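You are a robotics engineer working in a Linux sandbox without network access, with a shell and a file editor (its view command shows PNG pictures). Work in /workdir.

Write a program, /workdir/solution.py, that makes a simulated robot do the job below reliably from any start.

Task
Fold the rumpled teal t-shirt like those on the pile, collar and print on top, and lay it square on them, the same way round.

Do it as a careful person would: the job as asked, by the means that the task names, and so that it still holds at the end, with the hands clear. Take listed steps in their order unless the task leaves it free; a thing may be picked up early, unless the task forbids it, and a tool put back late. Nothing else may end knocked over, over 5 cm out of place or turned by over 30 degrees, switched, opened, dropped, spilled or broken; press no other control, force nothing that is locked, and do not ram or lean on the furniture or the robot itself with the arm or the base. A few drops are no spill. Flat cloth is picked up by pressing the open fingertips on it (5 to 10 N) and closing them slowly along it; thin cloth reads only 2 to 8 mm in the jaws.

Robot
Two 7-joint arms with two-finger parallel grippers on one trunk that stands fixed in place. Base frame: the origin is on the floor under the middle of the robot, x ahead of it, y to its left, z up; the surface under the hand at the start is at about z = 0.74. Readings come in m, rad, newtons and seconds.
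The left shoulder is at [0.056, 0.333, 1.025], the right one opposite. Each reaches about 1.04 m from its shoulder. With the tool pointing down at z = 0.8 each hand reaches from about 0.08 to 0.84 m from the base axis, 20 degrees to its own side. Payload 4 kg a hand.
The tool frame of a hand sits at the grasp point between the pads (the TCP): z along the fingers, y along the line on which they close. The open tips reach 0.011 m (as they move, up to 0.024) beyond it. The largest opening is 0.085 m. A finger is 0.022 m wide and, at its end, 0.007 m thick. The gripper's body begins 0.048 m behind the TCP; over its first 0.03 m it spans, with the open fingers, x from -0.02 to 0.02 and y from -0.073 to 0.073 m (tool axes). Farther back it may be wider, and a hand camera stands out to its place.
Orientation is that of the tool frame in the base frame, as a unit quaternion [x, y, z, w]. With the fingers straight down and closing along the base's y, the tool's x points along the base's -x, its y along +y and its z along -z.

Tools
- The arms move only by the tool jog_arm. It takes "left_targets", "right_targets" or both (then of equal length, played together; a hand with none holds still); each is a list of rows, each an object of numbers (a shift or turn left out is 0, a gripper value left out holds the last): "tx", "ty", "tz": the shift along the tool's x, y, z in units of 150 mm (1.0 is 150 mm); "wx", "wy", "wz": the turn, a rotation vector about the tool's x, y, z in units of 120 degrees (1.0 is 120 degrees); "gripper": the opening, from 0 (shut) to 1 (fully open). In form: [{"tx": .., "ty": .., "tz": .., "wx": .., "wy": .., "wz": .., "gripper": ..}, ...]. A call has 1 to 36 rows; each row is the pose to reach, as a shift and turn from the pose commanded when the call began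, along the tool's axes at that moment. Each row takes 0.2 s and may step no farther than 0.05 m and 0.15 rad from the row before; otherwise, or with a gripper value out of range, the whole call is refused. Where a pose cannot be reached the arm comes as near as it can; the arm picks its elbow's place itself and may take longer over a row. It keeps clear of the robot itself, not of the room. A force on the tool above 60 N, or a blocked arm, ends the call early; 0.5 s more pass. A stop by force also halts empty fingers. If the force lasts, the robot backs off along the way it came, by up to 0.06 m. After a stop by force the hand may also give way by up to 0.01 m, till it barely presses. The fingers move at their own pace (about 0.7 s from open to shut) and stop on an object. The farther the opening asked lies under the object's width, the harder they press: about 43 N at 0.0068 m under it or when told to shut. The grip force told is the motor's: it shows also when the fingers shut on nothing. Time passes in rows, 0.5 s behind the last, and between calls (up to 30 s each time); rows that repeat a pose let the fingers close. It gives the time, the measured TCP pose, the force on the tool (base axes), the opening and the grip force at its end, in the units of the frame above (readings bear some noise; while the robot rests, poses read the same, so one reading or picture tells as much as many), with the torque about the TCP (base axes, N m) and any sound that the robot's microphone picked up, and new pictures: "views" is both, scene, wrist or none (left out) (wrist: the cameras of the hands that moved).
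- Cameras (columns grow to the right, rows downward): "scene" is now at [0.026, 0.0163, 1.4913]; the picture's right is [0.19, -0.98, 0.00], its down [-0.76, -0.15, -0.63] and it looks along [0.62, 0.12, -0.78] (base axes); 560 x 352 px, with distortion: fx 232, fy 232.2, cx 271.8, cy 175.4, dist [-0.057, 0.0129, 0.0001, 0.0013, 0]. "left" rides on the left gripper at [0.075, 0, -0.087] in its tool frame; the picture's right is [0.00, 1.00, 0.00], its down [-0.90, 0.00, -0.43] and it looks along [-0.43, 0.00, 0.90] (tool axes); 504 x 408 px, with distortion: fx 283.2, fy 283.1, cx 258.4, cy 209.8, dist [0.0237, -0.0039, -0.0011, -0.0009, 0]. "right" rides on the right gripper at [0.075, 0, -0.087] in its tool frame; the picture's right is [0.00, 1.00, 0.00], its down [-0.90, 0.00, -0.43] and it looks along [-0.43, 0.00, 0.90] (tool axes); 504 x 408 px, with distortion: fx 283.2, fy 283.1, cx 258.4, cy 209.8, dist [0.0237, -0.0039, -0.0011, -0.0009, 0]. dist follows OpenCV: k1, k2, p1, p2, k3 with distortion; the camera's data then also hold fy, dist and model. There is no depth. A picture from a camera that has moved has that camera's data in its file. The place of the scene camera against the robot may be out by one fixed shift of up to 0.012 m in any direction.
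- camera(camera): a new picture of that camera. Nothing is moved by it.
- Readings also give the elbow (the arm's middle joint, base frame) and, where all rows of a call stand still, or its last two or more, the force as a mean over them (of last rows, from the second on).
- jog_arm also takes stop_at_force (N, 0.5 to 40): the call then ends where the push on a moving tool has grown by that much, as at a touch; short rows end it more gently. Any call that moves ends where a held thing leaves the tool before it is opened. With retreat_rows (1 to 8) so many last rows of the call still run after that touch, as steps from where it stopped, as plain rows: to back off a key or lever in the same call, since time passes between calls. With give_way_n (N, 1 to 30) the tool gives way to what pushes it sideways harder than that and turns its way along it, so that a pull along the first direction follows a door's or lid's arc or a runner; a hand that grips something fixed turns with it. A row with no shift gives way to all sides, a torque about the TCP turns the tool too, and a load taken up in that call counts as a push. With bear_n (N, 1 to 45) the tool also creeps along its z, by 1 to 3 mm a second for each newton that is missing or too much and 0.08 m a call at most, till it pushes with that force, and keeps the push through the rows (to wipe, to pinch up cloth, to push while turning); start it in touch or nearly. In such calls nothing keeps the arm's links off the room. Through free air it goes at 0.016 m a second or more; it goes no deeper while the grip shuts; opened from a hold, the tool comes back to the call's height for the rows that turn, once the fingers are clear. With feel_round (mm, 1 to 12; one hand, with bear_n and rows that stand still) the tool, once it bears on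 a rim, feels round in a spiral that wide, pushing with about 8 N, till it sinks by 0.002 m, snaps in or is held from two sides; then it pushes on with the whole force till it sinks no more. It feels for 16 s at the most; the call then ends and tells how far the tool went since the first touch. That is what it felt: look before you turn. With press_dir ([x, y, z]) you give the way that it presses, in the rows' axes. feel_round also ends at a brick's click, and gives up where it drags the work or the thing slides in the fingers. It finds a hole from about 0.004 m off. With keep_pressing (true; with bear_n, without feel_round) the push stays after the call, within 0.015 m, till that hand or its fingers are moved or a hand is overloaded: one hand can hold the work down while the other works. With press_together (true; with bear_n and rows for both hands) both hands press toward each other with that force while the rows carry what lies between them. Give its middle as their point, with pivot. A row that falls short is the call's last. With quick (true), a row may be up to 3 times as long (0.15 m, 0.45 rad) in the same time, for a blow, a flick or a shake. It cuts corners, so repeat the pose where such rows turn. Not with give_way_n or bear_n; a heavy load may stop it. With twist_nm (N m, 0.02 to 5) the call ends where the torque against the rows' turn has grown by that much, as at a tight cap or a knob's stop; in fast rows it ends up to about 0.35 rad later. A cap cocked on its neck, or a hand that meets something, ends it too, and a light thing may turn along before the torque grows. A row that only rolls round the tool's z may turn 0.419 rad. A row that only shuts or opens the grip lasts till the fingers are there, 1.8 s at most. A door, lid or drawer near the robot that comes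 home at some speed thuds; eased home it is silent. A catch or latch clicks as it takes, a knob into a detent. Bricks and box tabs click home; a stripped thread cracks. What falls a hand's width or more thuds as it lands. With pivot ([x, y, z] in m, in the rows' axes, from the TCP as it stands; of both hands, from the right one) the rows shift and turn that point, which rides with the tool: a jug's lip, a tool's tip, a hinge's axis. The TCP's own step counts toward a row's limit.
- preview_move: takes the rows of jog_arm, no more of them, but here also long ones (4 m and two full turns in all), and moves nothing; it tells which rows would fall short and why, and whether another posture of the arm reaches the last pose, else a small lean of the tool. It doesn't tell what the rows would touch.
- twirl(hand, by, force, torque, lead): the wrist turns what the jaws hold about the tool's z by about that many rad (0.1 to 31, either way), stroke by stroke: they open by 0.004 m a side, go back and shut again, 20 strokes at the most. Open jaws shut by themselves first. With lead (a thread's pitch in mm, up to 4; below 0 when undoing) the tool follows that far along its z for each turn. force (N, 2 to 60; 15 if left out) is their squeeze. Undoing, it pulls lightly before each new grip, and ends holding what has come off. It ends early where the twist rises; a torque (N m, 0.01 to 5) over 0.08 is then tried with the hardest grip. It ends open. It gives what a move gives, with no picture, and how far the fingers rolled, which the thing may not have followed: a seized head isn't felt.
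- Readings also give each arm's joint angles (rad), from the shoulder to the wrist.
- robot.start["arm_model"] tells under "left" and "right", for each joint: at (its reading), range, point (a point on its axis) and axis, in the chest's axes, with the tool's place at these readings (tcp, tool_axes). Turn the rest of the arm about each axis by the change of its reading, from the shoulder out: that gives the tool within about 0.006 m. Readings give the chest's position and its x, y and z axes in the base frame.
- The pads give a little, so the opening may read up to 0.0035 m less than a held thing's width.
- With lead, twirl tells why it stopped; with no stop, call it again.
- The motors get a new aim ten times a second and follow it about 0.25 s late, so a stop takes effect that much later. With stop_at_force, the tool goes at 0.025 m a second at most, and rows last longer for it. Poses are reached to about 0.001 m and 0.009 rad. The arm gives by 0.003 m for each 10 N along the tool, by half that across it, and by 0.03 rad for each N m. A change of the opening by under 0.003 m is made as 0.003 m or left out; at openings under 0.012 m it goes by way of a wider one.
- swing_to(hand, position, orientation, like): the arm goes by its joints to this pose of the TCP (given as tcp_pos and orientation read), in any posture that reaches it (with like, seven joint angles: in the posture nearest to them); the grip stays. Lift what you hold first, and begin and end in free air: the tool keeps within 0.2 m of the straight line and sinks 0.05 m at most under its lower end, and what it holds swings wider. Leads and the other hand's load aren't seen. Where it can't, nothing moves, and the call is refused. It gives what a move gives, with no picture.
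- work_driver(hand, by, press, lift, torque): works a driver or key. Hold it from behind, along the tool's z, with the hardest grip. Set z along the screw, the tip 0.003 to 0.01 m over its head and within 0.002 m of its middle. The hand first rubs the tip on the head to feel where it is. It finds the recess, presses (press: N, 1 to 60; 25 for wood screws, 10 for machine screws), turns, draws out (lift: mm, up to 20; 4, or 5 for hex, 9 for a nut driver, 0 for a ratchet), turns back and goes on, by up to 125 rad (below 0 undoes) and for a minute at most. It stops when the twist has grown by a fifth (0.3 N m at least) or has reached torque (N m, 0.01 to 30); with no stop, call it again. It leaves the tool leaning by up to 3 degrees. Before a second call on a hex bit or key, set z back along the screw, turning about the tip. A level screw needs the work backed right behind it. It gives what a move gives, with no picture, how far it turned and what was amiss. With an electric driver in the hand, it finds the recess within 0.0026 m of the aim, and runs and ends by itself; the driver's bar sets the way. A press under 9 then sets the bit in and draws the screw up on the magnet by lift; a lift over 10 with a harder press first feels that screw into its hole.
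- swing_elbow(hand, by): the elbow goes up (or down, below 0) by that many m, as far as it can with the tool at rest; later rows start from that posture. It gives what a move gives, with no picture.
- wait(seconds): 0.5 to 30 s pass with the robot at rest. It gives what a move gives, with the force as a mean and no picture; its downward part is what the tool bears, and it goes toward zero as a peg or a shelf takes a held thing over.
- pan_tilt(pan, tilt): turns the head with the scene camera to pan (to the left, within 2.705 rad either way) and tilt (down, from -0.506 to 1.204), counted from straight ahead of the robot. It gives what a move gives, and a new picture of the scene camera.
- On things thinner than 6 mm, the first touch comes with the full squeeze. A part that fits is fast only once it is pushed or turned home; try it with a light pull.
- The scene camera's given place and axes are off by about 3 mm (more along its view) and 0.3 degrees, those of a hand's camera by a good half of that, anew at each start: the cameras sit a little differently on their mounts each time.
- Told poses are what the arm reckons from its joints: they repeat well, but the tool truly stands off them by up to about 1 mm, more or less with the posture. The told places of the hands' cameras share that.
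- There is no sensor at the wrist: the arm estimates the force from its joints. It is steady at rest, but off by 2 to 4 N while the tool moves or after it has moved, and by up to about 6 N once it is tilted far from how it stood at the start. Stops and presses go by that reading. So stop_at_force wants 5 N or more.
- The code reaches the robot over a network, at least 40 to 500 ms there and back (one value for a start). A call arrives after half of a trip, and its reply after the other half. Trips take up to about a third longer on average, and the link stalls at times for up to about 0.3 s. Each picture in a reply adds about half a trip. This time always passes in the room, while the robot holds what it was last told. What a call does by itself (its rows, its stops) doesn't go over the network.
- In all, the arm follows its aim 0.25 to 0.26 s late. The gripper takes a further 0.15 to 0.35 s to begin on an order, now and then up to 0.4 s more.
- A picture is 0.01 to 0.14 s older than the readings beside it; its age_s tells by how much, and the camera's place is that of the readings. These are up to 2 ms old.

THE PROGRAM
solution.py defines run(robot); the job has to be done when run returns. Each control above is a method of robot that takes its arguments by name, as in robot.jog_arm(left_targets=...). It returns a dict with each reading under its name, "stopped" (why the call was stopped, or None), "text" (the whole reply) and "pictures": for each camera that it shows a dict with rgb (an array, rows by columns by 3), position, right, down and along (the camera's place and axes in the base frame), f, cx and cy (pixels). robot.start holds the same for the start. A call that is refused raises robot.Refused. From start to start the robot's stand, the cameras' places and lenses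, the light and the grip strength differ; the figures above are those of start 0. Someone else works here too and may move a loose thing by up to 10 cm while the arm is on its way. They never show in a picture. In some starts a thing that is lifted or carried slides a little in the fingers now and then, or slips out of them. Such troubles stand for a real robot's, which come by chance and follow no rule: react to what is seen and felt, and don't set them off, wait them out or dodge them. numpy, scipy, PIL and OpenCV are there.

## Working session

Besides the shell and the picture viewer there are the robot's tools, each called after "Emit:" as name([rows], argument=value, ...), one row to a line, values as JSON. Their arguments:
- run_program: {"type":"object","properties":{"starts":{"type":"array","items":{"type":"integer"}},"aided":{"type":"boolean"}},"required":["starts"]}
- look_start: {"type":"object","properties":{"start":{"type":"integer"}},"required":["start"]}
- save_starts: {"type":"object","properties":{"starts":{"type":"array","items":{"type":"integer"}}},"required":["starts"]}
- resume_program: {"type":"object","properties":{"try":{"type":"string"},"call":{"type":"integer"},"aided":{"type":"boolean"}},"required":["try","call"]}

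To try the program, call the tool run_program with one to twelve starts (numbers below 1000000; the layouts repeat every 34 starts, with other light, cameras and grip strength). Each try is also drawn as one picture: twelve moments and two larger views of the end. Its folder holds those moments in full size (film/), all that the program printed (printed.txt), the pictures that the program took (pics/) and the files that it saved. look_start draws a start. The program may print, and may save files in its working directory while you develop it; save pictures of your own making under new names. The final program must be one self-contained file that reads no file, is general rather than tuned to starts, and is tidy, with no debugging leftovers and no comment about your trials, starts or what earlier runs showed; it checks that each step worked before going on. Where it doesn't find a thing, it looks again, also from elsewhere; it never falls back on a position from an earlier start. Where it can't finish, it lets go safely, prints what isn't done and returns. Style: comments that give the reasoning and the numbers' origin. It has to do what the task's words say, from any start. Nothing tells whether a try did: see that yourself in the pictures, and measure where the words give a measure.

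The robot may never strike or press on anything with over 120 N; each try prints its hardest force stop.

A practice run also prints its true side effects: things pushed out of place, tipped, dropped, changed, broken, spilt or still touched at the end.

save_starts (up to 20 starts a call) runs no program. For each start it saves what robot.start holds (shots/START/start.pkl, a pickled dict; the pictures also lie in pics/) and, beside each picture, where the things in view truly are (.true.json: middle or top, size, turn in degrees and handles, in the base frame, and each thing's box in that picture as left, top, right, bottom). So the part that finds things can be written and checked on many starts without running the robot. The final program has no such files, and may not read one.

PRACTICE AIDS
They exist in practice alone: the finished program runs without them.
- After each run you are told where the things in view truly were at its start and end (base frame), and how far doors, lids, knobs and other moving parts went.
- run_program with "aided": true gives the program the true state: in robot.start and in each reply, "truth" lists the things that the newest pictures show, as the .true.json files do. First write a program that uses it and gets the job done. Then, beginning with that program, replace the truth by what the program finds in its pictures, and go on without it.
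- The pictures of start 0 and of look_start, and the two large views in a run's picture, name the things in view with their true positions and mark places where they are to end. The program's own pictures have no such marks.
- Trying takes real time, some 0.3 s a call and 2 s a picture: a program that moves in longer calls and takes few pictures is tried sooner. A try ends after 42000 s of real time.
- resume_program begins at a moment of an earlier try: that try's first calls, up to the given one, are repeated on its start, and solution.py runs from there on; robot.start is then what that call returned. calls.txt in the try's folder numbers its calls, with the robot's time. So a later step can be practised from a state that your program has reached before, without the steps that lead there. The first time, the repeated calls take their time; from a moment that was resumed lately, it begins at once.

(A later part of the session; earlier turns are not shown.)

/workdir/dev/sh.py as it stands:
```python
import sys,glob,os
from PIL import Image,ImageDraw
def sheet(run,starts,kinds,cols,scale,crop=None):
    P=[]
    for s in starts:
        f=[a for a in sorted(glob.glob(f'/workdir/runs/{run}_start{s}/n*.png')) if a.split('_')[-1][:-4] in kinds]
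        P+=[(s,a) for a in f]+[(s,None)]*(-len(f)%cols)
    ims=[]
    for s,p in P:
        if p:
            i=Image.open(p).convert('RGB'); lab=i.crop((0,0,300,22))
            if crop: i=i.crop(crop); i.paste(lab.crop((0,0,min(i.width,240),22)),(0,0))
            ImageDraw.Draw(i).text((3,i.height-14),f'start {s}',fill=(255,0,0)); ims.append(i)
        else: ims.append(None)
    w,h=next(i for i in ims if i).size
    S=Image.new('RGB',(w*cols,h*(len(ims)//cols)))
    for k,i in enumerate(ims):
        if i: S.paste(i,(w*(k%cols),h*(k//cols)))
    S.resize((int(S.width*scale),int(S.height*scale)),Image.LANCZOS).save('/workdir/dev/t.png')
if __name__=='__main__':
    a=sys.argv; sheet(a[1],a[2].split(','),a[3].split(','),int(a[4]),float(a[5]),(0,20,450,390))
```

View /workdir/dev/t.png

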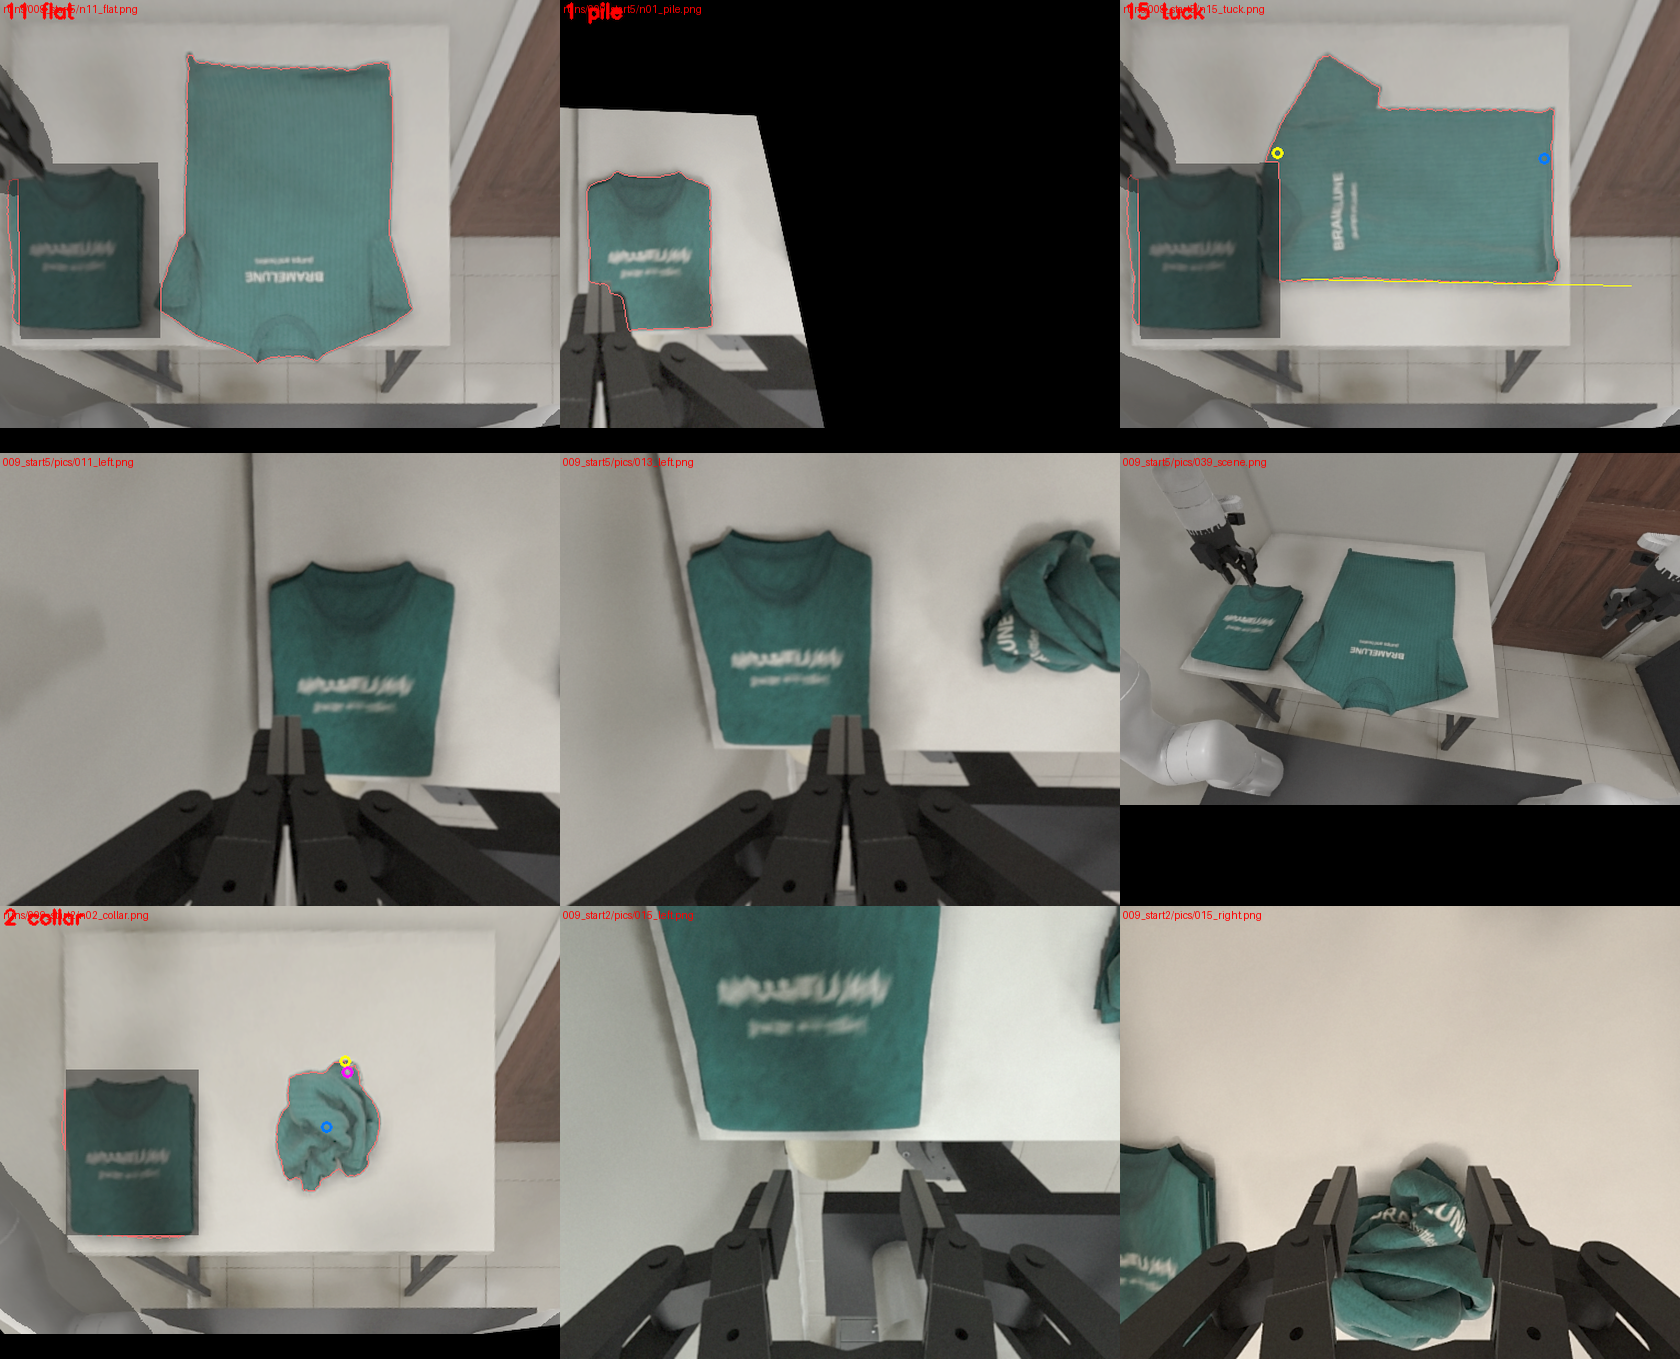

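```bash
cd /workdir; sed -n 128,215p dev/cloth.py; cat dev/kin.py dev/j.py dev/run.py
```

```text
    for t in range(nt):
        ia=T[t*3]; ib=T[t*3+1]; ic=T[t*3+2]; a=S[ia]; b=S[ib]; c=S[ic]
        if a.z<=0. or b.z<=0. or c.z<=0.: continue
        lo=min(a,min(b,c)); hi=max(a,max(b,c)); ab=b-a; ac=c-a; den=ab.x*ac.y-ab.y*ac.x
        if abs(den)<1e-9: continue
        for py in range(max(0,int(lo.y)+1),min(H,int(hi.y)+1)):
            for px in range(max(0,int(lo.x)+1),min(W,int(hi.x)+1)):
                dx=px-a.x; dy=py-a.y; s=(dx*ac.y-dy*ac.x)/den; u=(dy*ab.x-dx*ab.y)/den
                if s<-1e-4 or u<-1e-4 or s+u>1.0001: continue
                z=a.z+ab.z*s+ac.z*u; j=py*W+px
                if z>Z[j]:
                    Z[j]=z; O[j]=A[ia]*(1.-s-u)+A[ib]*s+A[ic]*u; ID[j]=id0+t
    return 0
def v4(a):
    a=np.asarray(a,F); o=np.zeros((len(a),4),F); o[:,:a.shape[1]]=a; return o
# half outline (u across, v from the collar's top down); seam flags per segment
SHAPE=dict(L=0.62,W=0.45,neck=0.08,sh=(0.19,0.04),tip=(0.345,0.15),cuff=(0.27,0.255),pit=(0.225,0.21))
def make(S=SHAPE,h=0.018):
    L,W=S['L'],S['W']/2
    def seg(a,b):
        a=np.array(a);b=np.array(b);n=max(1,round(np.linalg.norm(b-a)/h));return [a+(b-a)*i/n for i in range(n)]
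    V=[];T=[];side=[];ids={}
    for sd,depth in((0,0.07),(1,0.02)):
        half=[]
        for a in np.linspace(0,math.pi/2,7 if sd==0 else 6)[:-1]: half.append((np.array([S['neck']*math.sin(a),depth*math.cos(a)]),0))
        P=[(S['neck'],0),S['sh'],S['tip'],S['cuff'],S['pit'],(W,L),(0,L)]; seam=[1,1,0,1,1,0]
        for k in range(6):
            for i,p in enumerate(seg(P[k],P[k+1])): half.append((p,seam[k] or i==0))
        ring=half+[(np.array([0,L]),0)]+[(p*[-1,1],f) for p,f in half[:0:-1]]
        poly=np.array([p for p,f in ring],F); pts=[p for p,f in ring]; fl=[f for p,f in ring]
        for r,y in enumerate(np.arange(0.004*sd,L,h*0.866)):
            for x in np.arange(-25,26)*h+(h/2 if r%2 else 0):
                if cv2.pointPolygonTest(poly,(float(x),float(y)),True)>0.55*h: pts.append(np.array([x,y])); fl.append(0)
        pts=np.array(pts); idx=[]
        for p,f in zip(pts,fl):
            k=(round(p[0],5),round(p[1],5))
            if f and k in ids: idx.append(ids[k]); continue
            idx.append(len(V)); V.append((p[0],p[1],0 if f else (1,-1)[sd]))
            if f: ids[k]=idx[-1]
        for t in Delaunay(pts).simplices:
            c=pts[t].mean(0); e1,e2=pts[t[1]]-pts[t[0]],pts[t[2]]-pts[t[0]]; ar=e1[0]*e2[1]-e1[1]*e2[0]
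            if cv2.pointPolygonTest(poly,(float(c[0]),float(c[1])),True)>0.001 and abs(ar)>1e-5:
                t=t if (ar>0)==(sd==0) else t[::-1]; T.append([idx[i] for i in t]); side.append(sd)
    return np.array(V),np.array(T,I),np.array(side)
class Cloth:
    def __init__(s,S=SHAPE,bend=0.028,seam=0.15,mu=0.5,mut=0.5,air=3.,h=0.018,th=0.0026):
        s.S=S; s.U,s.T,s.side=make(S,h); U=s.U[:,:2]; n=s.n=len(U); s.dt=0.0008; s.th=th; s.mu=mu; s.air=air; s.mut=mut
        ed={}
        for ti,t in enumerate(s.T):
            for k in range(3): ed.setdefault(tuple(sorted((t[k],t[(k+1)%3]))),[]).append((t[(k+2)%3],ti))
        rng=np.random.default_rng(0); keys=list(ed); keys=[keys[i] for i in rng.permutation(len(keys))]
        s.E=np.array(keys,I); s.EL=np.linalg.norm(U[s.E[:,0]]-U[s.E[:,1]],axis=1).astype(F)
        B=[];BK=[];BA=[]; area=h*h*0.866
        for (a,b) in keys:
            o=ed[(a,b)]
            if len(o)!=2: continue
            (c,t1),(d,t2)=o; f=1. if s.side[t1]==s.side[t2] else seam
            if f==0 or c==d: continue
            e=U[b]-U[a]; l=np.linalg.norm(e); e=e/l
            def bh(p): r=U[p]-U[a]; return r@e/l,abs(r[0]*e[1]-r[1]*e[0])
            (sc,hc),(sd,hd)=bh(c),bh(d)
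            q=np.array([-(1-sc)/hc-(1-sd)/hd,-sc/hc-sd/hd,1/hc,1/hd])
            k=f*9.81*bend**3*2*l/(hc+hd)/area   # per unit vertex mass; bend=(B/rho g)^(1/3)
            B.append((a,b,c,d)); BK.append(q); BA.append(1/(k*s.dt**2))
        s.B=np.array(B,I); s.BK=np.array(BK,F); s.BA=np.array(BA,F)
        s.x=v4(np.c_[U[:,1],U[:,0],s.U[:,2]*th*0.55]); s.v=v4(np.zeros((n,3))); s.xp=s.v.copy(); s.kv=s.v.copy(); s.nrm=s.v.copy(); s.w=np.ones(n,F)
        s.cap=120000; s.C=np.zeros((s.cap,4),I); s.CW=np.zeros((s.cap,4),F); s.CN=s.CW.copy(); s.head=np.zeros(32768,I); s.nxt=np.zeros(len(s.E),I)
        s.LO=np.zeros((len(s.E),4),F); s.HI=s.LO.copy(); s.boxes([]); s.caps(np.zeros((0,3,3)),[])
        near=lambda u,v,sd=None:int(np.argmin(np.hypot(U[:,0]-u,U[:,1]-v)+(0 if sd is None else 1.*(s.U[:,2]!=sd))))
        s.corner=[near(-S['W']/2,S['L']),near(S['W']/2,S['L']),near(*S['tip']),near(-S['tip'][0],S['tip'][1])]; s.neck=near(0,0.02,-1); s.near=near
    def boxes(s,bs):
        s.nbox=len(bs); s.BOX=v4(np.array([[(np.array(lo)+hi)/2,(np.array(hi)-lo)/2+0.001] for lo,hi,m in bs]).reshape(-1,3)); s.BMU=np.array([b[2] for b in bs]+[0],F)
    def caps(s,c,r): s.CAP=v4(np.asarray(c).reshape(-1,3)); s.CR=np.array(list(r)+[0],F); s.ncap=len(r)
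    def advance(s,ns=10):
        normals(s.n,s.x,s.nrm,len(s.T),s.T)
        vm=float(np.abs(s.v).max())
        s.nc=detect(s.n,s.x,s.v,s.w,len(s.T),s.T,len(s.E),s.E,s.head,s.nxt,s.LO,s.HI,s.C,s.CW,s.CN,s.cap,s.th,ns*s.dt*1.5,min(0.006,0.0015+vm*ns*s.dt*0.7))
        steps(s.n,s.x,s.v,s.xp,s.w,s.kv,s.nrm,ns,s.dt,len(s.E),s.E,s.EL,len(s.B),s.B,s.BK,s.BA,s.nc,s.C,s.CW,s.CN,s.nbox,s.BOX,s.BMU,s.ncap,s.CAP,s.CR,s.th,s.mu,0.8,s.air,10.)
if __name__=='__main__':
    import time
    c=Cloth(); print(c.n,len(c.T),len(c.E)); c.x[:,2]+=0.745; c.boxes([((-1,-1,0.7),(1,1,0.74),0.5)])
    g=np.hypot(c.U[:,0],c.U[:,1]-0.08)<0.025; c.w[g]=0
    for sec in range(6):
        c.kv[g]=(0,0,0.25*(sec<3),0); t=time.time()
        for i in range(125): c.advance()
        print(sec,round(time.time()-t,2),c.nc,c.x[c.corner,:3].round(3).tolist(),np.abs(c.v).max(),(np.linalg.norm(c.x[c.E[:,0]]-c.x[c.E[:,1]],axis=1)/c.EL).max())
import numpy as np, math
from scipy.spatial.transform import Rotation as Rot
class Arm:
    def __init__(s,m,chest):
        s.at=np.array(m['at']); s.lo,s.hi=np.array(m['range']).T; s.pt=np.array(m['point'])+chest
        s.ax=np.array(m['axis']); s.ax/=np.linalg.norm(s.ax,axis=1)[:,None]
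        s.tcp=np.array(m['tcp'])+chest; s.R=Rot.from_matrix(np.array(m['tool_axes']).T).as_matrix()
    def fk(s,q):
        Rs=Rot.from_rotvec(s.ax*(q-s.at)[:,None]).as_matrix(); R=np.eye(3); t=np.zeros(3); P=[];A=[]
        for k in range(7):
            p=R@s.pt[k]+t; P.append(p); A.append(R@s.ax[k]); R=R@Rs[k]; t=p-R@s.pt[k]
        return R@s.tcp+t,R@s.R,np.array(P),np.array(A)
    def ik(s,q,p,R,n=30,wq=None):
        q=np.array(q,float)
        for i in range(n):
            pc,Rc,P,A=s.fk(q); e=np.r_[p-pc,0.3*Rot.from_matrix(R@Rc.T).as_rotvec()]
            if np.linalg.norm(e)<2e-4: break
            J=np.r_[np.cross(A,pc-P).T,0.3*A.T]; w=np.ones(7) if wq is None else np.array(wq,float)
            for _ in range(3):
                dq=w*(J.T@np.linalg.solve((J*w)@J.T+4e-4*np.eye(6),e))
                bad=((q>=s.hi-1e-6)&(dq>0))|((q<=s.lo+1e-6)&(dq<0))
                if not bad.any(): break
                w[bad]=0
            q=np.clip(q+dq*min(1,0.15/max(1e-9,np.abs(dq).max())),s.lo,s.hi)
        return q,np.linalg.norm(e)
from run import *
import glob,sys
J=[(int(a),k%4) for k,a in enumerate(sys.argv[1:])]
many([((cat('core.py','dbg.py','work.py','var.py','x3.py'),s,h),dict(bend=0.02,aided=True,V={'mock':k%2})) for k,(s,h) in enumerate(J)])
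P=[]
for s,h in J:
    print(open(f'/tmp/m/{s}_{h}/printed.txt').read()); f=[a for a in sorted(glob.glob(f'/tmp/m/{s}_{h}/n*.png')) if a.split('_')[-1][:-4] in('open','over','tuck','strip','end')]; P+=(f+['']*5)[:5]+[f'/tmp/m/{s}_{h}/top.png']
sheet(P,'/workdir/dev/t.png',6,0.55)
import sys,os,shutil,time,json,numpy as np
from PIL import Image
import mock
def play(src,start=1,heap=0,name=None,V=None,**kw):
    out=f'/tmp/m/{name or f"{start}_{heap}"}'; shutil.rmtree(out,ignore_errors=True); os.makedirs(out+'/pics')
    r=mock.Robot(start,heap,out,**kw); g={'__name__':'sol'}; os.chdir(out)
    exec(compile(src,'sol','exec'),g)
    if V: g['V'].update(V)
    so=sys.stdout; sys.stdout=open('printed.txt','w',1); t=time.time()
    try: g['run'](r)
    except BaseException:
        import traceback; traceback.print_exc(file=sys.stdout)
    print('END clock',round(r.clock),'active',round(r.active),'real',round(time.time()-t)); sys.stdout=so
    if r.film: r.savefilm('film.png')
    Image.fromarray(r.top()).save('top.png'); np.save('x.npy',r.c.x)
    return r
def cat(*fs): return '\n'.join(open(os.path.join(mock.HERE,f)).read() for f in fs)
def _one(a): play(*a[0],**a[1]); return 0
def many(jobs):
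    from multiprocessing import Pool
    with Pool(2) as p: p.map(_one,jobs,1)
def sheet(paths,out,cols=4,scale=1):
    ims=[Image.open(p).convert('RGB') if os.path.exists(p) else None for p in paths]; w=max(i.width for i in ims if i); h=max(i.height for i in ims if i)
    S=Image.new('RGB',(w*cols,h*-(-len(ims)//cols)))
    for k,i in enumerate(ims):
        if i: S.paste(i,(w*(k%cols),h*(k//cols)))
    S.resize((int(S.width*scale),int(S.height*scale)),Image.LANCZOS).save(out)
```

```bash
cd /workdir; cat dev/mock.py; cat dev/x2.py; cat dev/mkheap.py
```

```text
"""Local stand-in for the robot: same API, own cloth model and renderer."""
import numpy as np, cv2, math, pickle, json, os, time, copy
from PIL import Image
from scipy.spatial.transform import Rotation as Rot
from scipy.spatial import ConvexHull
import cloth as CL
from cloth import Cloth, v4, raster, F, I
from kin import Arm
HERE=os.path.dirname(os.path.abspath(__file__))
class Refused(Exception): pass
def tipx(w): return 0.011+0.0571*(math.sqrt(1-((w/2-0.0051)/0.0571)**2)-0.7556)
rv=lambda v:Rot.from_rotvec(v).as_matrix()
H=('left','right')
def texture(S):
    t=np.zeros((800,800,3),np.uint8); t[:]=(34,104,96)
    cv2.putText(t,'BRAMELUNE',(305,190),0,1.05,(215,220,205),5); cv2.putText(t,'taps and bottles',(328,228),0,0.55,(215,220,205),2)
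    cv2.ellipse(t,(400,0),(95,85),0,0,180,(25,80,75),3)
    return t
def tube(a,b,r,n=8):
    d=b-a; u=np.cross(d,[0.3,0.5,0.8]); u/=np.linalg.norm(u); w=np.cross(d/np.linalg.norm(d),u); d1=d/np.linalg.norm(d)
    ring=np.array([u*math.cos(t)+w*math.sin(t) for t in np.arange(n)*2*math.pi/n])*r
    cs=[(a-d1*r*0.8,0.2)]+[(a+d*s,1) for s in np.linspace(0,1,5)]+[(b+d1*r*0.8,0.2)]
    V=np.vstack([c+ring*k for c,k in cs]); T=[]
    for s in range(len(cs)-1):
        for i in range(n): j=(i+1)%n; T+=[(s*n+i,s*n+j,s*n+n+i),(s*n+j,s*n+n+j,s*n+n+i)]
    return V,np.array(T)
def segdist(a,b,c,d):
    t=np.linspace(0,1,7)[:,None]; P=a+(b-a)*t; e=d-c; u=np.clip((P-c)@e/(e@e),0,1)[:,None]
    return np.linalg.norm(P-c-u*e,axis=1).min()
class Robot:
    Refused=Refused
    def __init__(s,start=1,heap=0,out=None,aided=False,nocloth=False,slip=0.,**kw):
        s.rng=np.random.default_rng(start*100+(heap or 0)); d=pickle.load(open(f'{HERE}/../shots/{start%34}/start.pkl','rb'))
        tr=json.load(open(f'{HERE}/../shots/{start%34}/pics/000_scene.true.json'))['things']
        s.pile=np.array(tr[1]['centre'][:2]); s.x0=s.pile[0]-0.204; s.y0=s.pile[1]-0.826; s.aided=aided; s.out=out; s.nocloth=nocloth; s.slip=slip
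        s.model=d['arm_model']; s.arm={h:Arm(s.model[h],np.array(d['chest position'])) for h in H}; s.q={h:s.arm[h].at.copy() for h in H}
        s.pose={h:s.arm[h].fk(s.q[h])[:2] for h in H}; s.cmd=dict(s.pose); s.w={h:0.085 for h in H}; s.aim=dict(s.w); s.force={h:0. for h in H}; s.hold={h:None for h in H}
        s.head=list(d['head pan, tilt']); s.f=d['pictures']['scene']['f']; s.clock=0.; s.quiet=9.; s.active=0.; s.n=0; s.film=[]; s.warned=set(); s.nextfilm=0; s.events=[]
        s.camerr=np.array([0.006,-0.007,0.004])+s.rng.normal(0,0.002,3)
        s.c=c=Cloth(**kw); s.tex=texture(c.S); s.setboxes()
        hp=pickle.load(open(f'{HERE}/heaps.pkl','rb')) if heap is not None else None
        if hp is not None:
            x=hp[heap%len(hp)].copy(); x[:,:2]-=x[:,:2].mean(0); n=x[c.neck,:2]; t=np.array(tr[0]['neck'][:2])-tr[0]['centre'][:2]
            c.x[:,:3]=x@rv([0,0,math.atan2(t[1],t[0])-math.atan2(n[1],n[0])]).T+[*tr[0]['centre'][:2],0]
        s.start=s.reply(None,['scene','right','left']); s.start['arm_model']=s.model
    def setboxes(s):
        x0,y0,p=s.x0,s.y0,s.pile
        s.B=[((x0,y0,0.715),(x0+0.75,y0+1,0.74),s.c.mut),((p[0]-0.186,p[1]-0.143,0.73),(p[0]+0.186,p[1]+0.143,0.779),0.6),((-1,y0+1.01,0),(2,2,3),0.4),((x0+0.76,-2,0),(2,2,3),0.4),((-2,-2,-1),(2,2,0),0.5),((-0.2,-0.45,0.72),(0.17,0.45,0.74),0.4)]
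        s.c.boxes(s.B)
    def surf(s,p):
        return max([hi[2] for lo,hi,m in s.B[:2] if lo[0]<p[0]<hi[0] and lo[1]<p[1]<hi[1]],default=0)
    def sink(s,p,R,w):
        tips=[p+R@[a,b,tipx(w)] for a in(-0.011,0.011) for b in(-w/2-0.004,w/2+0.004)]
        return max(s.surf(t)-t[2] for t in tips)
    def warn(s,m):
        k=(m[:18],s.n)
        if k not in s.warned: s.warned.add(k); s.events.append((round(s.clock,1),m)); print(f'  !!MOCK {s.clock:.1f} {m}')
    def links(s,h):
        p,R,P,A=s.arm[h].fk(s.q[h]); p,R=s.pose[h]; w=s.w[h]
        L=[(P[1],P[3],0.055),(P[3],P[5],0.047),(P[5],p-R[:,2]*0.15,0.046),(p+R@[0,-0.03-w/4,-0.065],p+R@[0,0.03+w/4,-0.065],0.022),(p-R[:,2]*0.15,p-R[:,2]*0.09,0.04),(p+R@[0.075,0,-0.105],p+R@[0.06,0,-0.16],0.022)]
        return L+[(p+R@[0,k*(w/2+0.006),tipx(w)-0.006],p+R@[0,k*(w/2+0.01),-0.05],0.008) for k in(-1,1)]
    def check(s):
        L={h:s.links(h) for h in H}
        for h in H:
            for k,(a,b,r) in enumerate(L[h]):
                for e in(a,b):
                    if e[1]+r>s.y0+1.01 or e[0]+r>s.x0+0.76: s.warn(f'wall {h} link {k}')
                    if k<6 and e[2]-r<s.surf(e): s.warn(f'table {h} link {k}')
                if k>0 and segdist(a,b,np.array([-0.04,0,0.8]),np.array([-0.02,0,1.5]))<r+0.07: s.warn(f'head {h} link {k}')
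        d=min((segdist(a,b,c,e)-r-q,i,j) for i,(a,b,r) in enumerate(L['left'][:6]) for j,(c,e,q) in enumerate(L['right'][:6]))
        if d[0]<0.015: s.warn(f'arms close together {d}')
    def tick(s,goal,dt=0.2):
        """goal: {hand:(p,R)}; hands go there in dt"""
        old=dict(s.pose); w0=dict(s.w); c=s.c; s.over=0
        for h in H:
            floor=0.003 if s.hold[h] is not None and len(s.hold[h][0]) else 0.
            s.w[h]+=np.clip(max(s.aim[h],floor)-s.w[h],-0.12*dt,0.12*dt)
            p,R=goal.get(h,s.cmd[h]); pen=max(0,s.sink(p,R,s.w[h])); s.force[h]=pen*4000+(4 if pen>0 else 0)
            if s.force[h]>60: s.warn(f'force {h} {s.force[h]:.0f}')
            p=p+[0,0,pen]
            if np.abs(p-old[h][0]).max()>1e-5 or np.abs(R-old[h][1]).max()>1e-5:
                s.q[h],e=s.arm[h].ik(s.q[h],p,R)
                if e>0.003: s.warn(f'short {h} {e:.3f} at {p.round(2)} q {s.q[h].round(2)}'); p,R=s.arm[h].fk(s.q[h])[:2]
            s.pose[h]=(p,R)
        s.check(); s.clock+=dt
        if s.nocloth: return
        near=any(np.linalg.norm(c.x[:,:3]-(s.pose[h][0]+s.pose[h][1][:,2]*0.01),axis=1).min()<0.06 for h in H)
        if near: s.quiet=0
        if s.quiet>0.6: return
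        s.active+=dt; n=max(1,round(dt/0.008)); caps={h:s.links(h)[2:] for h in H}; back=c.x.copy()
        for h in H:
            p,R=old[h]
            if s.w[h]<w0[h]-1e-6 and s.hold[h] is None and s.aim[h]<0.03 or s.hold[h] is None and s.w[h]<w0[h]-1e-6 and s.force[h]>0:
                l=(c.x[:,:3]-p)@R; t=tipx(w0[h]); sel=np.where((np.abs(l[:,0])<0.0135)&(np.abs(l[:,1])<w0[h]/2+0.006)&(l[:,2]<t+0.003)&(l[:,2]>-0.03)&(c.w>0))[0]
                a=l[sel]; b=a.copy(); b[:,1]*=0.06; hgt=t-a[:,2]
                ymax=np.abs(a[:,1]).max(initial=0); b[:,2]=tipx(0)-np.minimum(0.05,hgt+0.8*(ymax-np.abs(a[:,1])))
                if len(sel): c.w[sel]=0; s.hold[h]=(sel,a,b,w0[h])
            elif s.hold[h] is not None and (s.w[h]>w0[h]+1e-6 or s.w[h]<0.004 and s.pose[h][0][2]>0.85 and s.rng.random()<s.slip*dt):
                if s.w[h]<=w0[h]+1e-6: s.warn(f'slip {h}'); s.slipped=True
                c.w[s.hold[h][0]]=1; s.hold[h]=None
        ws={h:Rot.from_matrix(old[h][1].T@s.pose[h][1]).as_rotvec() for h in H}
        for i in range(n):
            u=(i+1)/n; C=[];Rr=[]
            for h in H:
                p=old[h][0]+(s.pose[h][0]-old[h][0])*u; w=w0[h]+(s.w[h]-w0[h])*u; vel=(s.pose[h][0]-old[h][0])/dt
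                if s.hold[h] is not None:
                    R=old[h][1]@rv(ws[h]*u); sel,a,b,wa=s.hold[h]; k=min(1,(wa-w)/(wa-0.003)); l=a+(b-a)*k
                    c.kv[sel,:3]=(l@R.T+p-c.x[sel,:3])/0.008
                if near:
                    for j,(a,b,r) in enumerate(caps[h]):
                        if j>=4 and (s.hold[h] is not None or w<0.012): continue
                        C.append((a-vel*dt*(1-i/n),b-a,vel)); Rr.append(r)
            c.caps(np.array(C).reshape(-1,3,3),Rr); c.advance()
        s.quiet=s.quiet+dt if np.percentile(np.abs(c.x-back).max(1),99)<0.004*dt else 0
        if all(s.hold[h] is not None for h in H):
            a,b=(s.hold[h][0] for h in H); rest=np.linalg.norm(c.U[a,None,:2]-c.U[None,b,:2],axis=2); cur=np.linalg.norm(c.x[a,None,:3]-c.x[None,b,:3],axis=2)
            s.over=(cur-rest).max()-0.01
            if (cur-rest).max()>0.06: s.warn(f'overstretched by {(cur-rest).max():.3f}')
        if s.out and s.active>=s.nextfilm: s.nextfilm=s.active+1.; s.film.append(s.shot())
    def shot(s,big=1):
        o=np.array([0.15,-1.15,1.6]); al=np.array([0.55,0.1,0.9])-o; al/=np.linalg.norm(al); r=np.cross(al,[0,0,1]); r/=np.linalg.norm(r)
        im=s.render(dict(position=o,right=r,down=np.cross(al,r),along=al,f=290*big,fy=290*big,cx=130*big,cy=110*big),260*big,220*big,True)
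        cv2.putText(im,f'{s.clock:.0f}',(2,12),0,0.45,(255,0,0)); return im
    def render(s,p,W,Hh,thin=False):
        o=p['position']; M=np.array([p['right'],p['down'],p['along']]); u,v=np.meshgrid((np.arange(W)-p['cx'])/p['f'],(np.arange(Hh)-p['cy'])/p['fy'])
        D=(np.stack([u,v,np.ones_like(u)],-1)@M).astype(F); D[np.abs(D)<1e-7]=1e-7; Z=np.zeros((Hh,W),F); im=np.zeros((Hh,W,3),F)
        for k,((lo,hi,m),col) in enumerate(zip(s.B,[(190,182,170),(30,92,86),(160,153,140),(165,158,145),(120,110,98),(50,50,52)])):
            t0=(np.array(lo,F)-o.astype(F))/D; t1=(np.array(hi,F)-o.astype(F))/D; tn=np.minimum(t0,t1).max(-1); hit=(tn<np.maximum(t0,t1).min(-1))&(tn>0); hit&=1/np.maximum(tn,1e-6)>Z
            Z[hit]=1/tn[hit]; im[hit]=col
            if k==1:
                P=o+D[hit]*tn[hit][:,None]; im[hit]=s.tex[np.clip(((hi[0]-P[:,0])*1000).astype(int),0,799),np.clip(((s.pile[1]-P[:,1])*1000+400).astype(int),0,799)]*np.where(P[:,2:]>0.778,0.9,0.6)
        O=np.zeros((Hh,W,4),F); ID=np.full((Hh,W),-1,I); c=s.c
        def draw(V,T,A,id0):
            l=(V-o)@M.T; z=np.where(l[:,2]>0.02,1/np.maximum(l[:,2],0.02),-1)
            raster(len(T),np.ascontiguousarray(T,I),v4(np.c_[l[:,0]*z*p['f']+p['cx'],l[:,1]*z*p['fy']+p['cy'],z]),A,W,Hh,Z,O,ID,id0)
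        CL.normals(c.n,c.x,c.nrm,len(c.T),c.T); light=np.abs(c.nrm[:,:3]@[-0.35,-0.3,0.89])
        draw(c.x[:,:3],c.T,v4(np.c_[c.U[:,:2],light]),0)
        for h in H:
            for j,(a,b,r) in enumerate(s.links(h)):
                if j==5 and p.get('hand')==h: continue
                V,T=tube(a,b,r*(0.3 if thin and j<3 else 1)); draw(V,T,v4(np.c_[np.full(len(V),215. if j<3 else 28.),np.zeros((len(V),2))]),100000)
        m=(ID>=0)&(ID<100000); a=O[m]; col=s.tex[np.clip((a[:,1]*1000).astype(int),0,799),np.clip((a[:,0]*1000+400).astype(int),0,799)].astype(F)
        col[c.side[ID[m]]==1]=(34,104,96) if not thin else (60,90,150); im[m]=col*(0.5+0.55*a[:,2:3]); m=ID>=100000; im[m]=O[m][:,:1]
        im=cv2.GaussianBlur(im,(0,0),0.6)+s.rng.normal(0,1.5,im.shape).astype(F)
        return np.clip(im,0,255).astype(np.uint8)
    def picture(s,name):
        if name=='scene':
            pan,t=s.head; al=np.array([math.cos(t)*math.cos(pan),math.cos(t)*math.sin(pan),-math.sin(t)]); r=np.array([math.sin(pan),-math.cos(pan),0]); dn=np.cross(al,r)
            p=dict(position=np.array([0,0,1.548])+al*0.06+dn*0.014,right=r,down=dn,along=al,f=s.f,fy=s.f,cx=272.,cy=175.); W,Hh=560,352; err=s.camerr
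        else:
            t,R=s.pose[name]; p=dict(position=t+R@[0.075,0,-0.087],right=R[:,1],down=R@[-0.902,0,-0.432],along=R@[-0.432,0,0.902],f=283.2,fy=283.2,cx=258.,cy=210.,hand=name); W,Hh=504,408; err=0
        p['rgb']=s.render(p,W,Hh); p['position']=p['position']+err; p.update(dist=np.zeros(5),model='radial',age_s=0.03)
        if s.out:
            Image.fromarray(p['rgb']).save(f'{s.out}/pics/{s.n:03d}_{name}.png'); json.dump({k:(v.tolist() if isinstance(v,np.ndarray) else v) for k,v in p.items() if k!='rgb'},open(f'{s.out}/pics/{s.n:03d}_{name}.json','w'))
        return p
    def truth(s):
        c=s.c; x=c.x[:,:3].astype(float); r=lambda a:np.round(a,3).tolist()
        return [dict(name='teal t-shirt',centre=r(x.mean(0)),corners=[],top_z=r(x[:,2].max()),own_corners=r(x[c.corner]),neck=r(x[c.neck])),dict(name='folded teal t-shirt',centre=[*r(s.pile),0.769])]
    def reply(s,stopped,cams=()):
        d=dict(stopped=stopped,text='',clock=round(s.clock,1))
        for h in H:
            p,R=s.pose[h]; d.update({h+'_tcp_pos':p.round(4).tolist(),h+'_orientation':Rot.from_matrix(R).as_quat().round(4).tolist(),h+'_wrist_force':(s.rng.normal(0,1,3)+[0,0,s.force[h]]).round(1).tolist(),
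                h+'_opening':round(float(s.w[h]),4),h+'_grasp_force':33. if s.aim[h]<0.002 else 0.1,h+'_joint angles':s.q[h].round(3).tolist(),h+'_elbow':s.arm[h].fk(s.q[h])[2][3].round(3).tolist()})
        d['chest position']=[0,0,1.025]; d['head pan, tilt']=list(s.head); d['pictures']={c:s.picture(c) for c in cams}
        if s.aided and cams: d['truth']=s.truth()
        s.n+=1; return d
    def jog_arm(s,left_targets=None,right_targets=None,views=None,stop_at_force=None,bear_n=None,quick=False):
        rows={h:r for h,r in zip(H,(left_targets,right_targets)) if r}; n=len(next(iter(rows.values()))); P={}
        if not 1<=n<=36 or any(len(r)!=n for r in rows.values()): raise Refused('row count')
        for h,rs in rows.items():
            p0,R0=s.cmd[h]; P[h]=[(p0,R0,None)]
            for r in rs:
                p=p0+R0@np.array([r.get(k,0) for k in('tx','ty','tz')])*0.15; R=R0@rv(np.array([r.get(k,0) for k in('wx','wy','wz')])*2*math.pi/3); k=3 if quick else 1
                w=Rot.from_matrix(P[h][-1][1].T@R).as_rotvec()
                if np.linalg.norm(p-P[h][-1][0])>0.05*k or np.linalg.norm(w)>(0.15*k if np.linalg.norm(w[:2])>1e-3 or quick else 0.419) or not 0<=r.get('gripper',0)<=1: raise Refused(f'row {len(P[h])} steps farther than a row can')
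                P[h].append((p,R,r.get('gripper')))
        stopped=None; s.slipped=False; s.tick({},0.1)
        for i in range(1,n+1):
            for h in P:
                if P[h][i][2] is not None: s.aim[h]=P[h][i][2]*0.085
                p,R=P[h][i][:2]
                if bear_n: p=p+R[:,2]*(0.0005-s.sink(p,R,s.w[h]))/max(0.3,-R[2,2])
                if stop_at_force and s.sink(p,R,s.w[h])>0: p=p+[0,0,s.sink(p,R,s.w[h])-0.0003]; stopped=f'stopped in row {i} ({h} hand): the force on the tool changed by as much as was asked'
                s.cmd[h]=(p,R)
            s.tick({h:s.cmd[h] for h in P})
            if all(np.abs(P[h][i][0]-P[h][i-1][0]).max()<1e-6 for h in P):
                while any(abs(s.w[h]-s.aim[h])>0.0035 for h in P): s.tick({})
            if stop_at_force and s.over>0.004: stopped='the force on the tool changed by as much as was asked'
            if s.slipped: stopped='a held thing left the tool'
            if stopped: break
        s.tick({},0.24); s.tick({},0.24)
        for h in P:
            if np.linalg.norm(s.pose[h][0]-s.cmd[h][0])>0.02: s.cmd[h]=s.pose[h]
        return s.reply(stopped,(['scene'] if views in('both','scene') else [])+(list(P) if views in('both','wrist') else []))
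    def swing_to(s,hand,position,orientation,like=None):
        R=Rot.from_quat(orientation).as_matrix(); q,e=s.arm[hand].ik(like,np.array(position),R,200)
        if e>0.003: raise Refused('no posture')
        s.q[hand]=q; s.cmd[hand]=s.pose[hand]=(np.array(position),R); s.clock+=8; return s.reply(None)
    def wait(s,seconds):
        for i in range(round(seconds/0.2)): s.tick({})
        return s.reply(None)
    def camera(s,camera): s.tick({},0.2); return s.reply(None,[camera])
    def pan_tilt(s,pan,tilt):
        s.head=[pan,tilt]
        for i in range(7): s.tick({})
        return s.reply(None,['scene'])
    def top(s,res=0.003):
        p=dict(position=np.array([s.x0+0.33,s.y0+0.48,10.74]),right=np.array([0,-1.,0]),down=np.array([-1.,0,0]),along=np.array([0,0,-1.]),f=10/res,fy=10/res,cx=0.58/res,cy=0.44/res)
        return s.render(p,int(1.16/res),int(0.88/res),True)
    def savefilm(s,path,n=40,lo=0,hi=None):
        f=s.film[lo:hi]; f=[f[int(i)] for i in np.linspace(0,len(f)-1,min(n,len(f)))]; f+=[f[0]*0]*(-len(f)%8)
        Image.fromarray(np.vstack([np.hstack(f[i:i+8]) for i in range(0,len(f),8)])).save(path)
def make_heaps(k=4,**kw):
    out=[]
    for seed in range(k):
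        rng=np.random.default_rng(seed); c=Cloth(**kw); c.x[:,2]+=0.745; c.boxes([((-2,-2,0.6),(2,2,0.74),0.7)])
        uv=[(0.0,0.47),(0.05,0.42),(-0.1,0.3),(0.15,0.5)][seed%4]; g=np.hypot(c.U[:,0]-uv[0],c.U[:,1]-uv[1])<0.02; c.w[g]=0
        for i in range(int(8.5/0.008)):
            t=i*0.008; ctr=c.x[g,:3].mean(0); vz=0.3 if t<2 else 0 if t<3 else -0.125 if t<7 else 0; om=(1.5 if 3.5<t<7 else 0)
            c.kv[g,:3]=np.array([0,0,vz])+np.cross([0,0,om],c.x[g,:3]-ctr)+(0.05*np.array([math.cos(2*t+seed),math.sin(2*t+seed),0]) if 3.5<t<7 else 0)
            if t>7: c.w[:]=1
            c.advance()
        out.append(c.x[:,:3].copy())
    pickle.dump(out,open(f'{HERE}/heaps.pkl','wb'))
if __name__=='__main__':
    make_heaps()
    ims=[]
    for k in range(4): r=Robot(1,k); ims.append(r.start['pictures']['scene']['rgb']); print(r.truth()[0])
    Image.fromarray(np.vstack([np.hstack(ims[:2]),np.hstack(ims[2:])])).save('t.png')
def run(robot):
    import traceback
    job=Job(robot); arms=job.arms
    def step(name,f):
        LOG.write(f"== {name}\n")
        try: f()
        except BaseException as e: print(name,'FAILED',repr(e)[:200], traceback.extract_tb(e.__traceback__)[-1].lineno)
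    job.survey()
    def collar():
        job.close_on=lambda pts,level=None: print('collar',{h:p.round(3).tolist() for h,p in pts.items()},'truth',[t['neck'] for t in arms.read.get('truth') or [] if 'neck' in t])
        try: job.take_collar()
        finally: del job.close_on
        arms.move({h:[to(z=job.table+0.3),job.park(h)] for h in HANDS})
    step('collar',collar)
    def highnear():
        y={'left':job.mid+0.26,'right':job.mid-0.26}
        for x,z in ((0.62,0.63),(job.centre-0.08,0.68),(job.centre-0.22,0.55),(job.near+0.03,0.6),(job.centre+0.32,0.3),(job.centre+0.34,0.68)):
            arms.move({h:[to((x,y[h]),job.table+z,0)] for h in HANDS},views='scene')
            print('pose',round(x,2),z,[round(float(np.linalg.norm(arms.tips(h)-[x,y[h],job.table+z])),3) for h in HANDS],[np.round(arms.read[h+'_elbow'],2).tolist() for h in HANDS])
    step('highnear',highnear)
    def pinch():
        arms.move({h:[job.park(h)] for h in HANDS})
        pts={'left':np.array([job.near+0.57,job.mid+0.28]),'right':np.array([job.near+0.45,job.mid-0.3])}
        job.hover({h:(p,math.pi/2) for h,p in pts.items()})
        t=arms.read['clock']
        try: job.close_on(pts)
        except Upset as e: print(e)
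        print('pinch time',arms.read['clock']-t,[arms.tips(h).round(4).tolist() for h in HANDS],[arms.read[h+'_wrist_force'] for h in HANDS],arms.read['text'][-300:])
        job.let_go(HANDS)
    step('pinch',pinch)
    def nearpose():
        pts={'left':np.array([job.near+0.04,job.mid+0.26]),'right':np.array([job.near+0.04,job.mid-0.26])}
        for ang in (math.pi/2,0):
            job.hover({h:(p,ang) for h,p in pts.items()},0.06)
            print('near',[round(float(np.linalg.norm(arms.tips(h)[:2]-pts[h])),3) for h in HANDS])
    step('near',nearpose)
    def stack():
        pile=job.pile; half=0.125
        def pair(point, angle, z):
            return {h: to(point + along(angle + math.pi / 2) * SIDE[h] * half, z, angle - SIDE[h] * math.pi / 2,0.004) for h in HANDS}
        for a in (math.pi/2,-math.pi/2):
            arms.move({h:[to(z=job.table+0.3),job.park(h)] for h in HANDS})
            middle=np.array([job.centre,job.mid-0.07*np.sign(a)]); top=job.pile_top+0.38
            s=pair(middle,a,job.table+0.3); arms.move({h:[s[h]] for h in HANDS},views='both')
            far=pile.point(pile.length/2,0)
            steps=[pair(middle+(far-middle)*s,a+(pile.angle-a)*min(1,1.3*s),top-0.1*(1-s)**3) for s in np.linspace(0.1,1,6)]
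            arms.move({h:[s[h] for s in steps] for h in HANDS},views='scene')
            print('far',[round(float(np.linalg.norm(arms.tips(h)-steps[-1][h][:3])),3) for h in HANDS])
        last=pair(pile.point(-pile.length/2+0.008,0),pile.angle,job.pile_top+0.025)
        arms.move({h:[last[h]] for h in HANDS},views='both')
        print('last',[round(float(np.linalg.norm(arms.tips(h)-last[h][:3])),3) for h in HANDS])
        arms.move({h:[to(z=job.table+0.3),job.park(h)] for h in HANDS})
    step('stack',stack)
    print('real',round(time.time()-T0),'clock',arms.read['clock'])
import numpy as np, math, pickle
from cloth import Cloth
from multiprocessing import Pool
def one(seed):
    c=Cloth(); c.x[:,2]+=0.745; c.boxes([((-2,-2,0.6),(2,2,0.74),0.7)]); rng=np.random.default_rng(seed)
    g=np.hypot(c.U[:,0]-rng.normal(0,0.012),c.U[:,1]-0.10)<0.022; c.w[g]=0
    for i in range(int(8.5/0.008)):
        t=i*0.008; ctr=c.x[g,:3].mean(0); m=c.x[:,:3].mean(0)
        if t<2: v=np.array([0,0,0.3])
        elif t<2.5: v=np.zeros(3)
        elif t<6.2: v=np.array([0.07*math.cos(1.7*t+seed),0.07*math.sin(1.7*t+seed),-0.125])
        elif t<7.8:
            if t<6.21: d=ctr[:2]-m[:2]; goal=np.r_[m[:2]+d/np.linalg.norm(d)*0.19,0.76]; v=(goal-ctr)/1.6
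        else: c.w[:]=1
        c.kv[g,:3]=v; c.advance()
    return c.x[:,:3].copy()
if __name__=='__main__':
    old=pickle.load(open('heaps.pkl','rb'))[-4:]
    pickle.dump(Pool(2).map(one,range(4))+old,open('heaps.pkl','wb'))
```

```bash
cd /workdir; python dev/sh.py 009 0,1,3,6,7,8,10,11,4,5,9 trail,open 2 0.6; python - <<'E'
from PIL import Image
i=Image.open('/workdir/dev/t.png'); h=i.height//11
S=Image.new('RGB',(i.width*3,h*4))
for k in range(11): S.paste(i.crop((0,k*h,i.width,(k+1)*h)),((k%3)*i.width,(k//3)*h))
S.save('/workdir/dev/t.png')
E
grep -H span runs/009_start*/printed.txt | grep -v "{\|hem " | awk -F: '{a[$1]=a[$1]" "$2} END{for(k in a) print k,a[k]}' | sort
```

```text
runs/009_start0/printed.txt  span 0.558 span 0.397 span 0.44
runs/009_start1/printed.txt  span 0.549 span 0.395 span 0.442
runs/009_start10/printed.txt  span 0.527 span 0.392 span 0.441
runs/009_start11/printed.txt  span 0.55 span 0.364 span 0.417
runs/009_start3/printed.txt  span 0.526 span 0.437
runs/009_start4/printed.txt  span 0.564 span 0.428
runs/009_start5/printed.txt  span 0.514 span 0.438
runs/009_start6/printed.txt  span 0.504 span 0.428
runs/009_start7/printed.txt  span 0.51 span 0.471 span 0.434
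runs/009_start8/printed.txt  span 0.527 span 0.359 span 0.438
runs/009_start9/printed.txt  span 0.512 span 0.419
```

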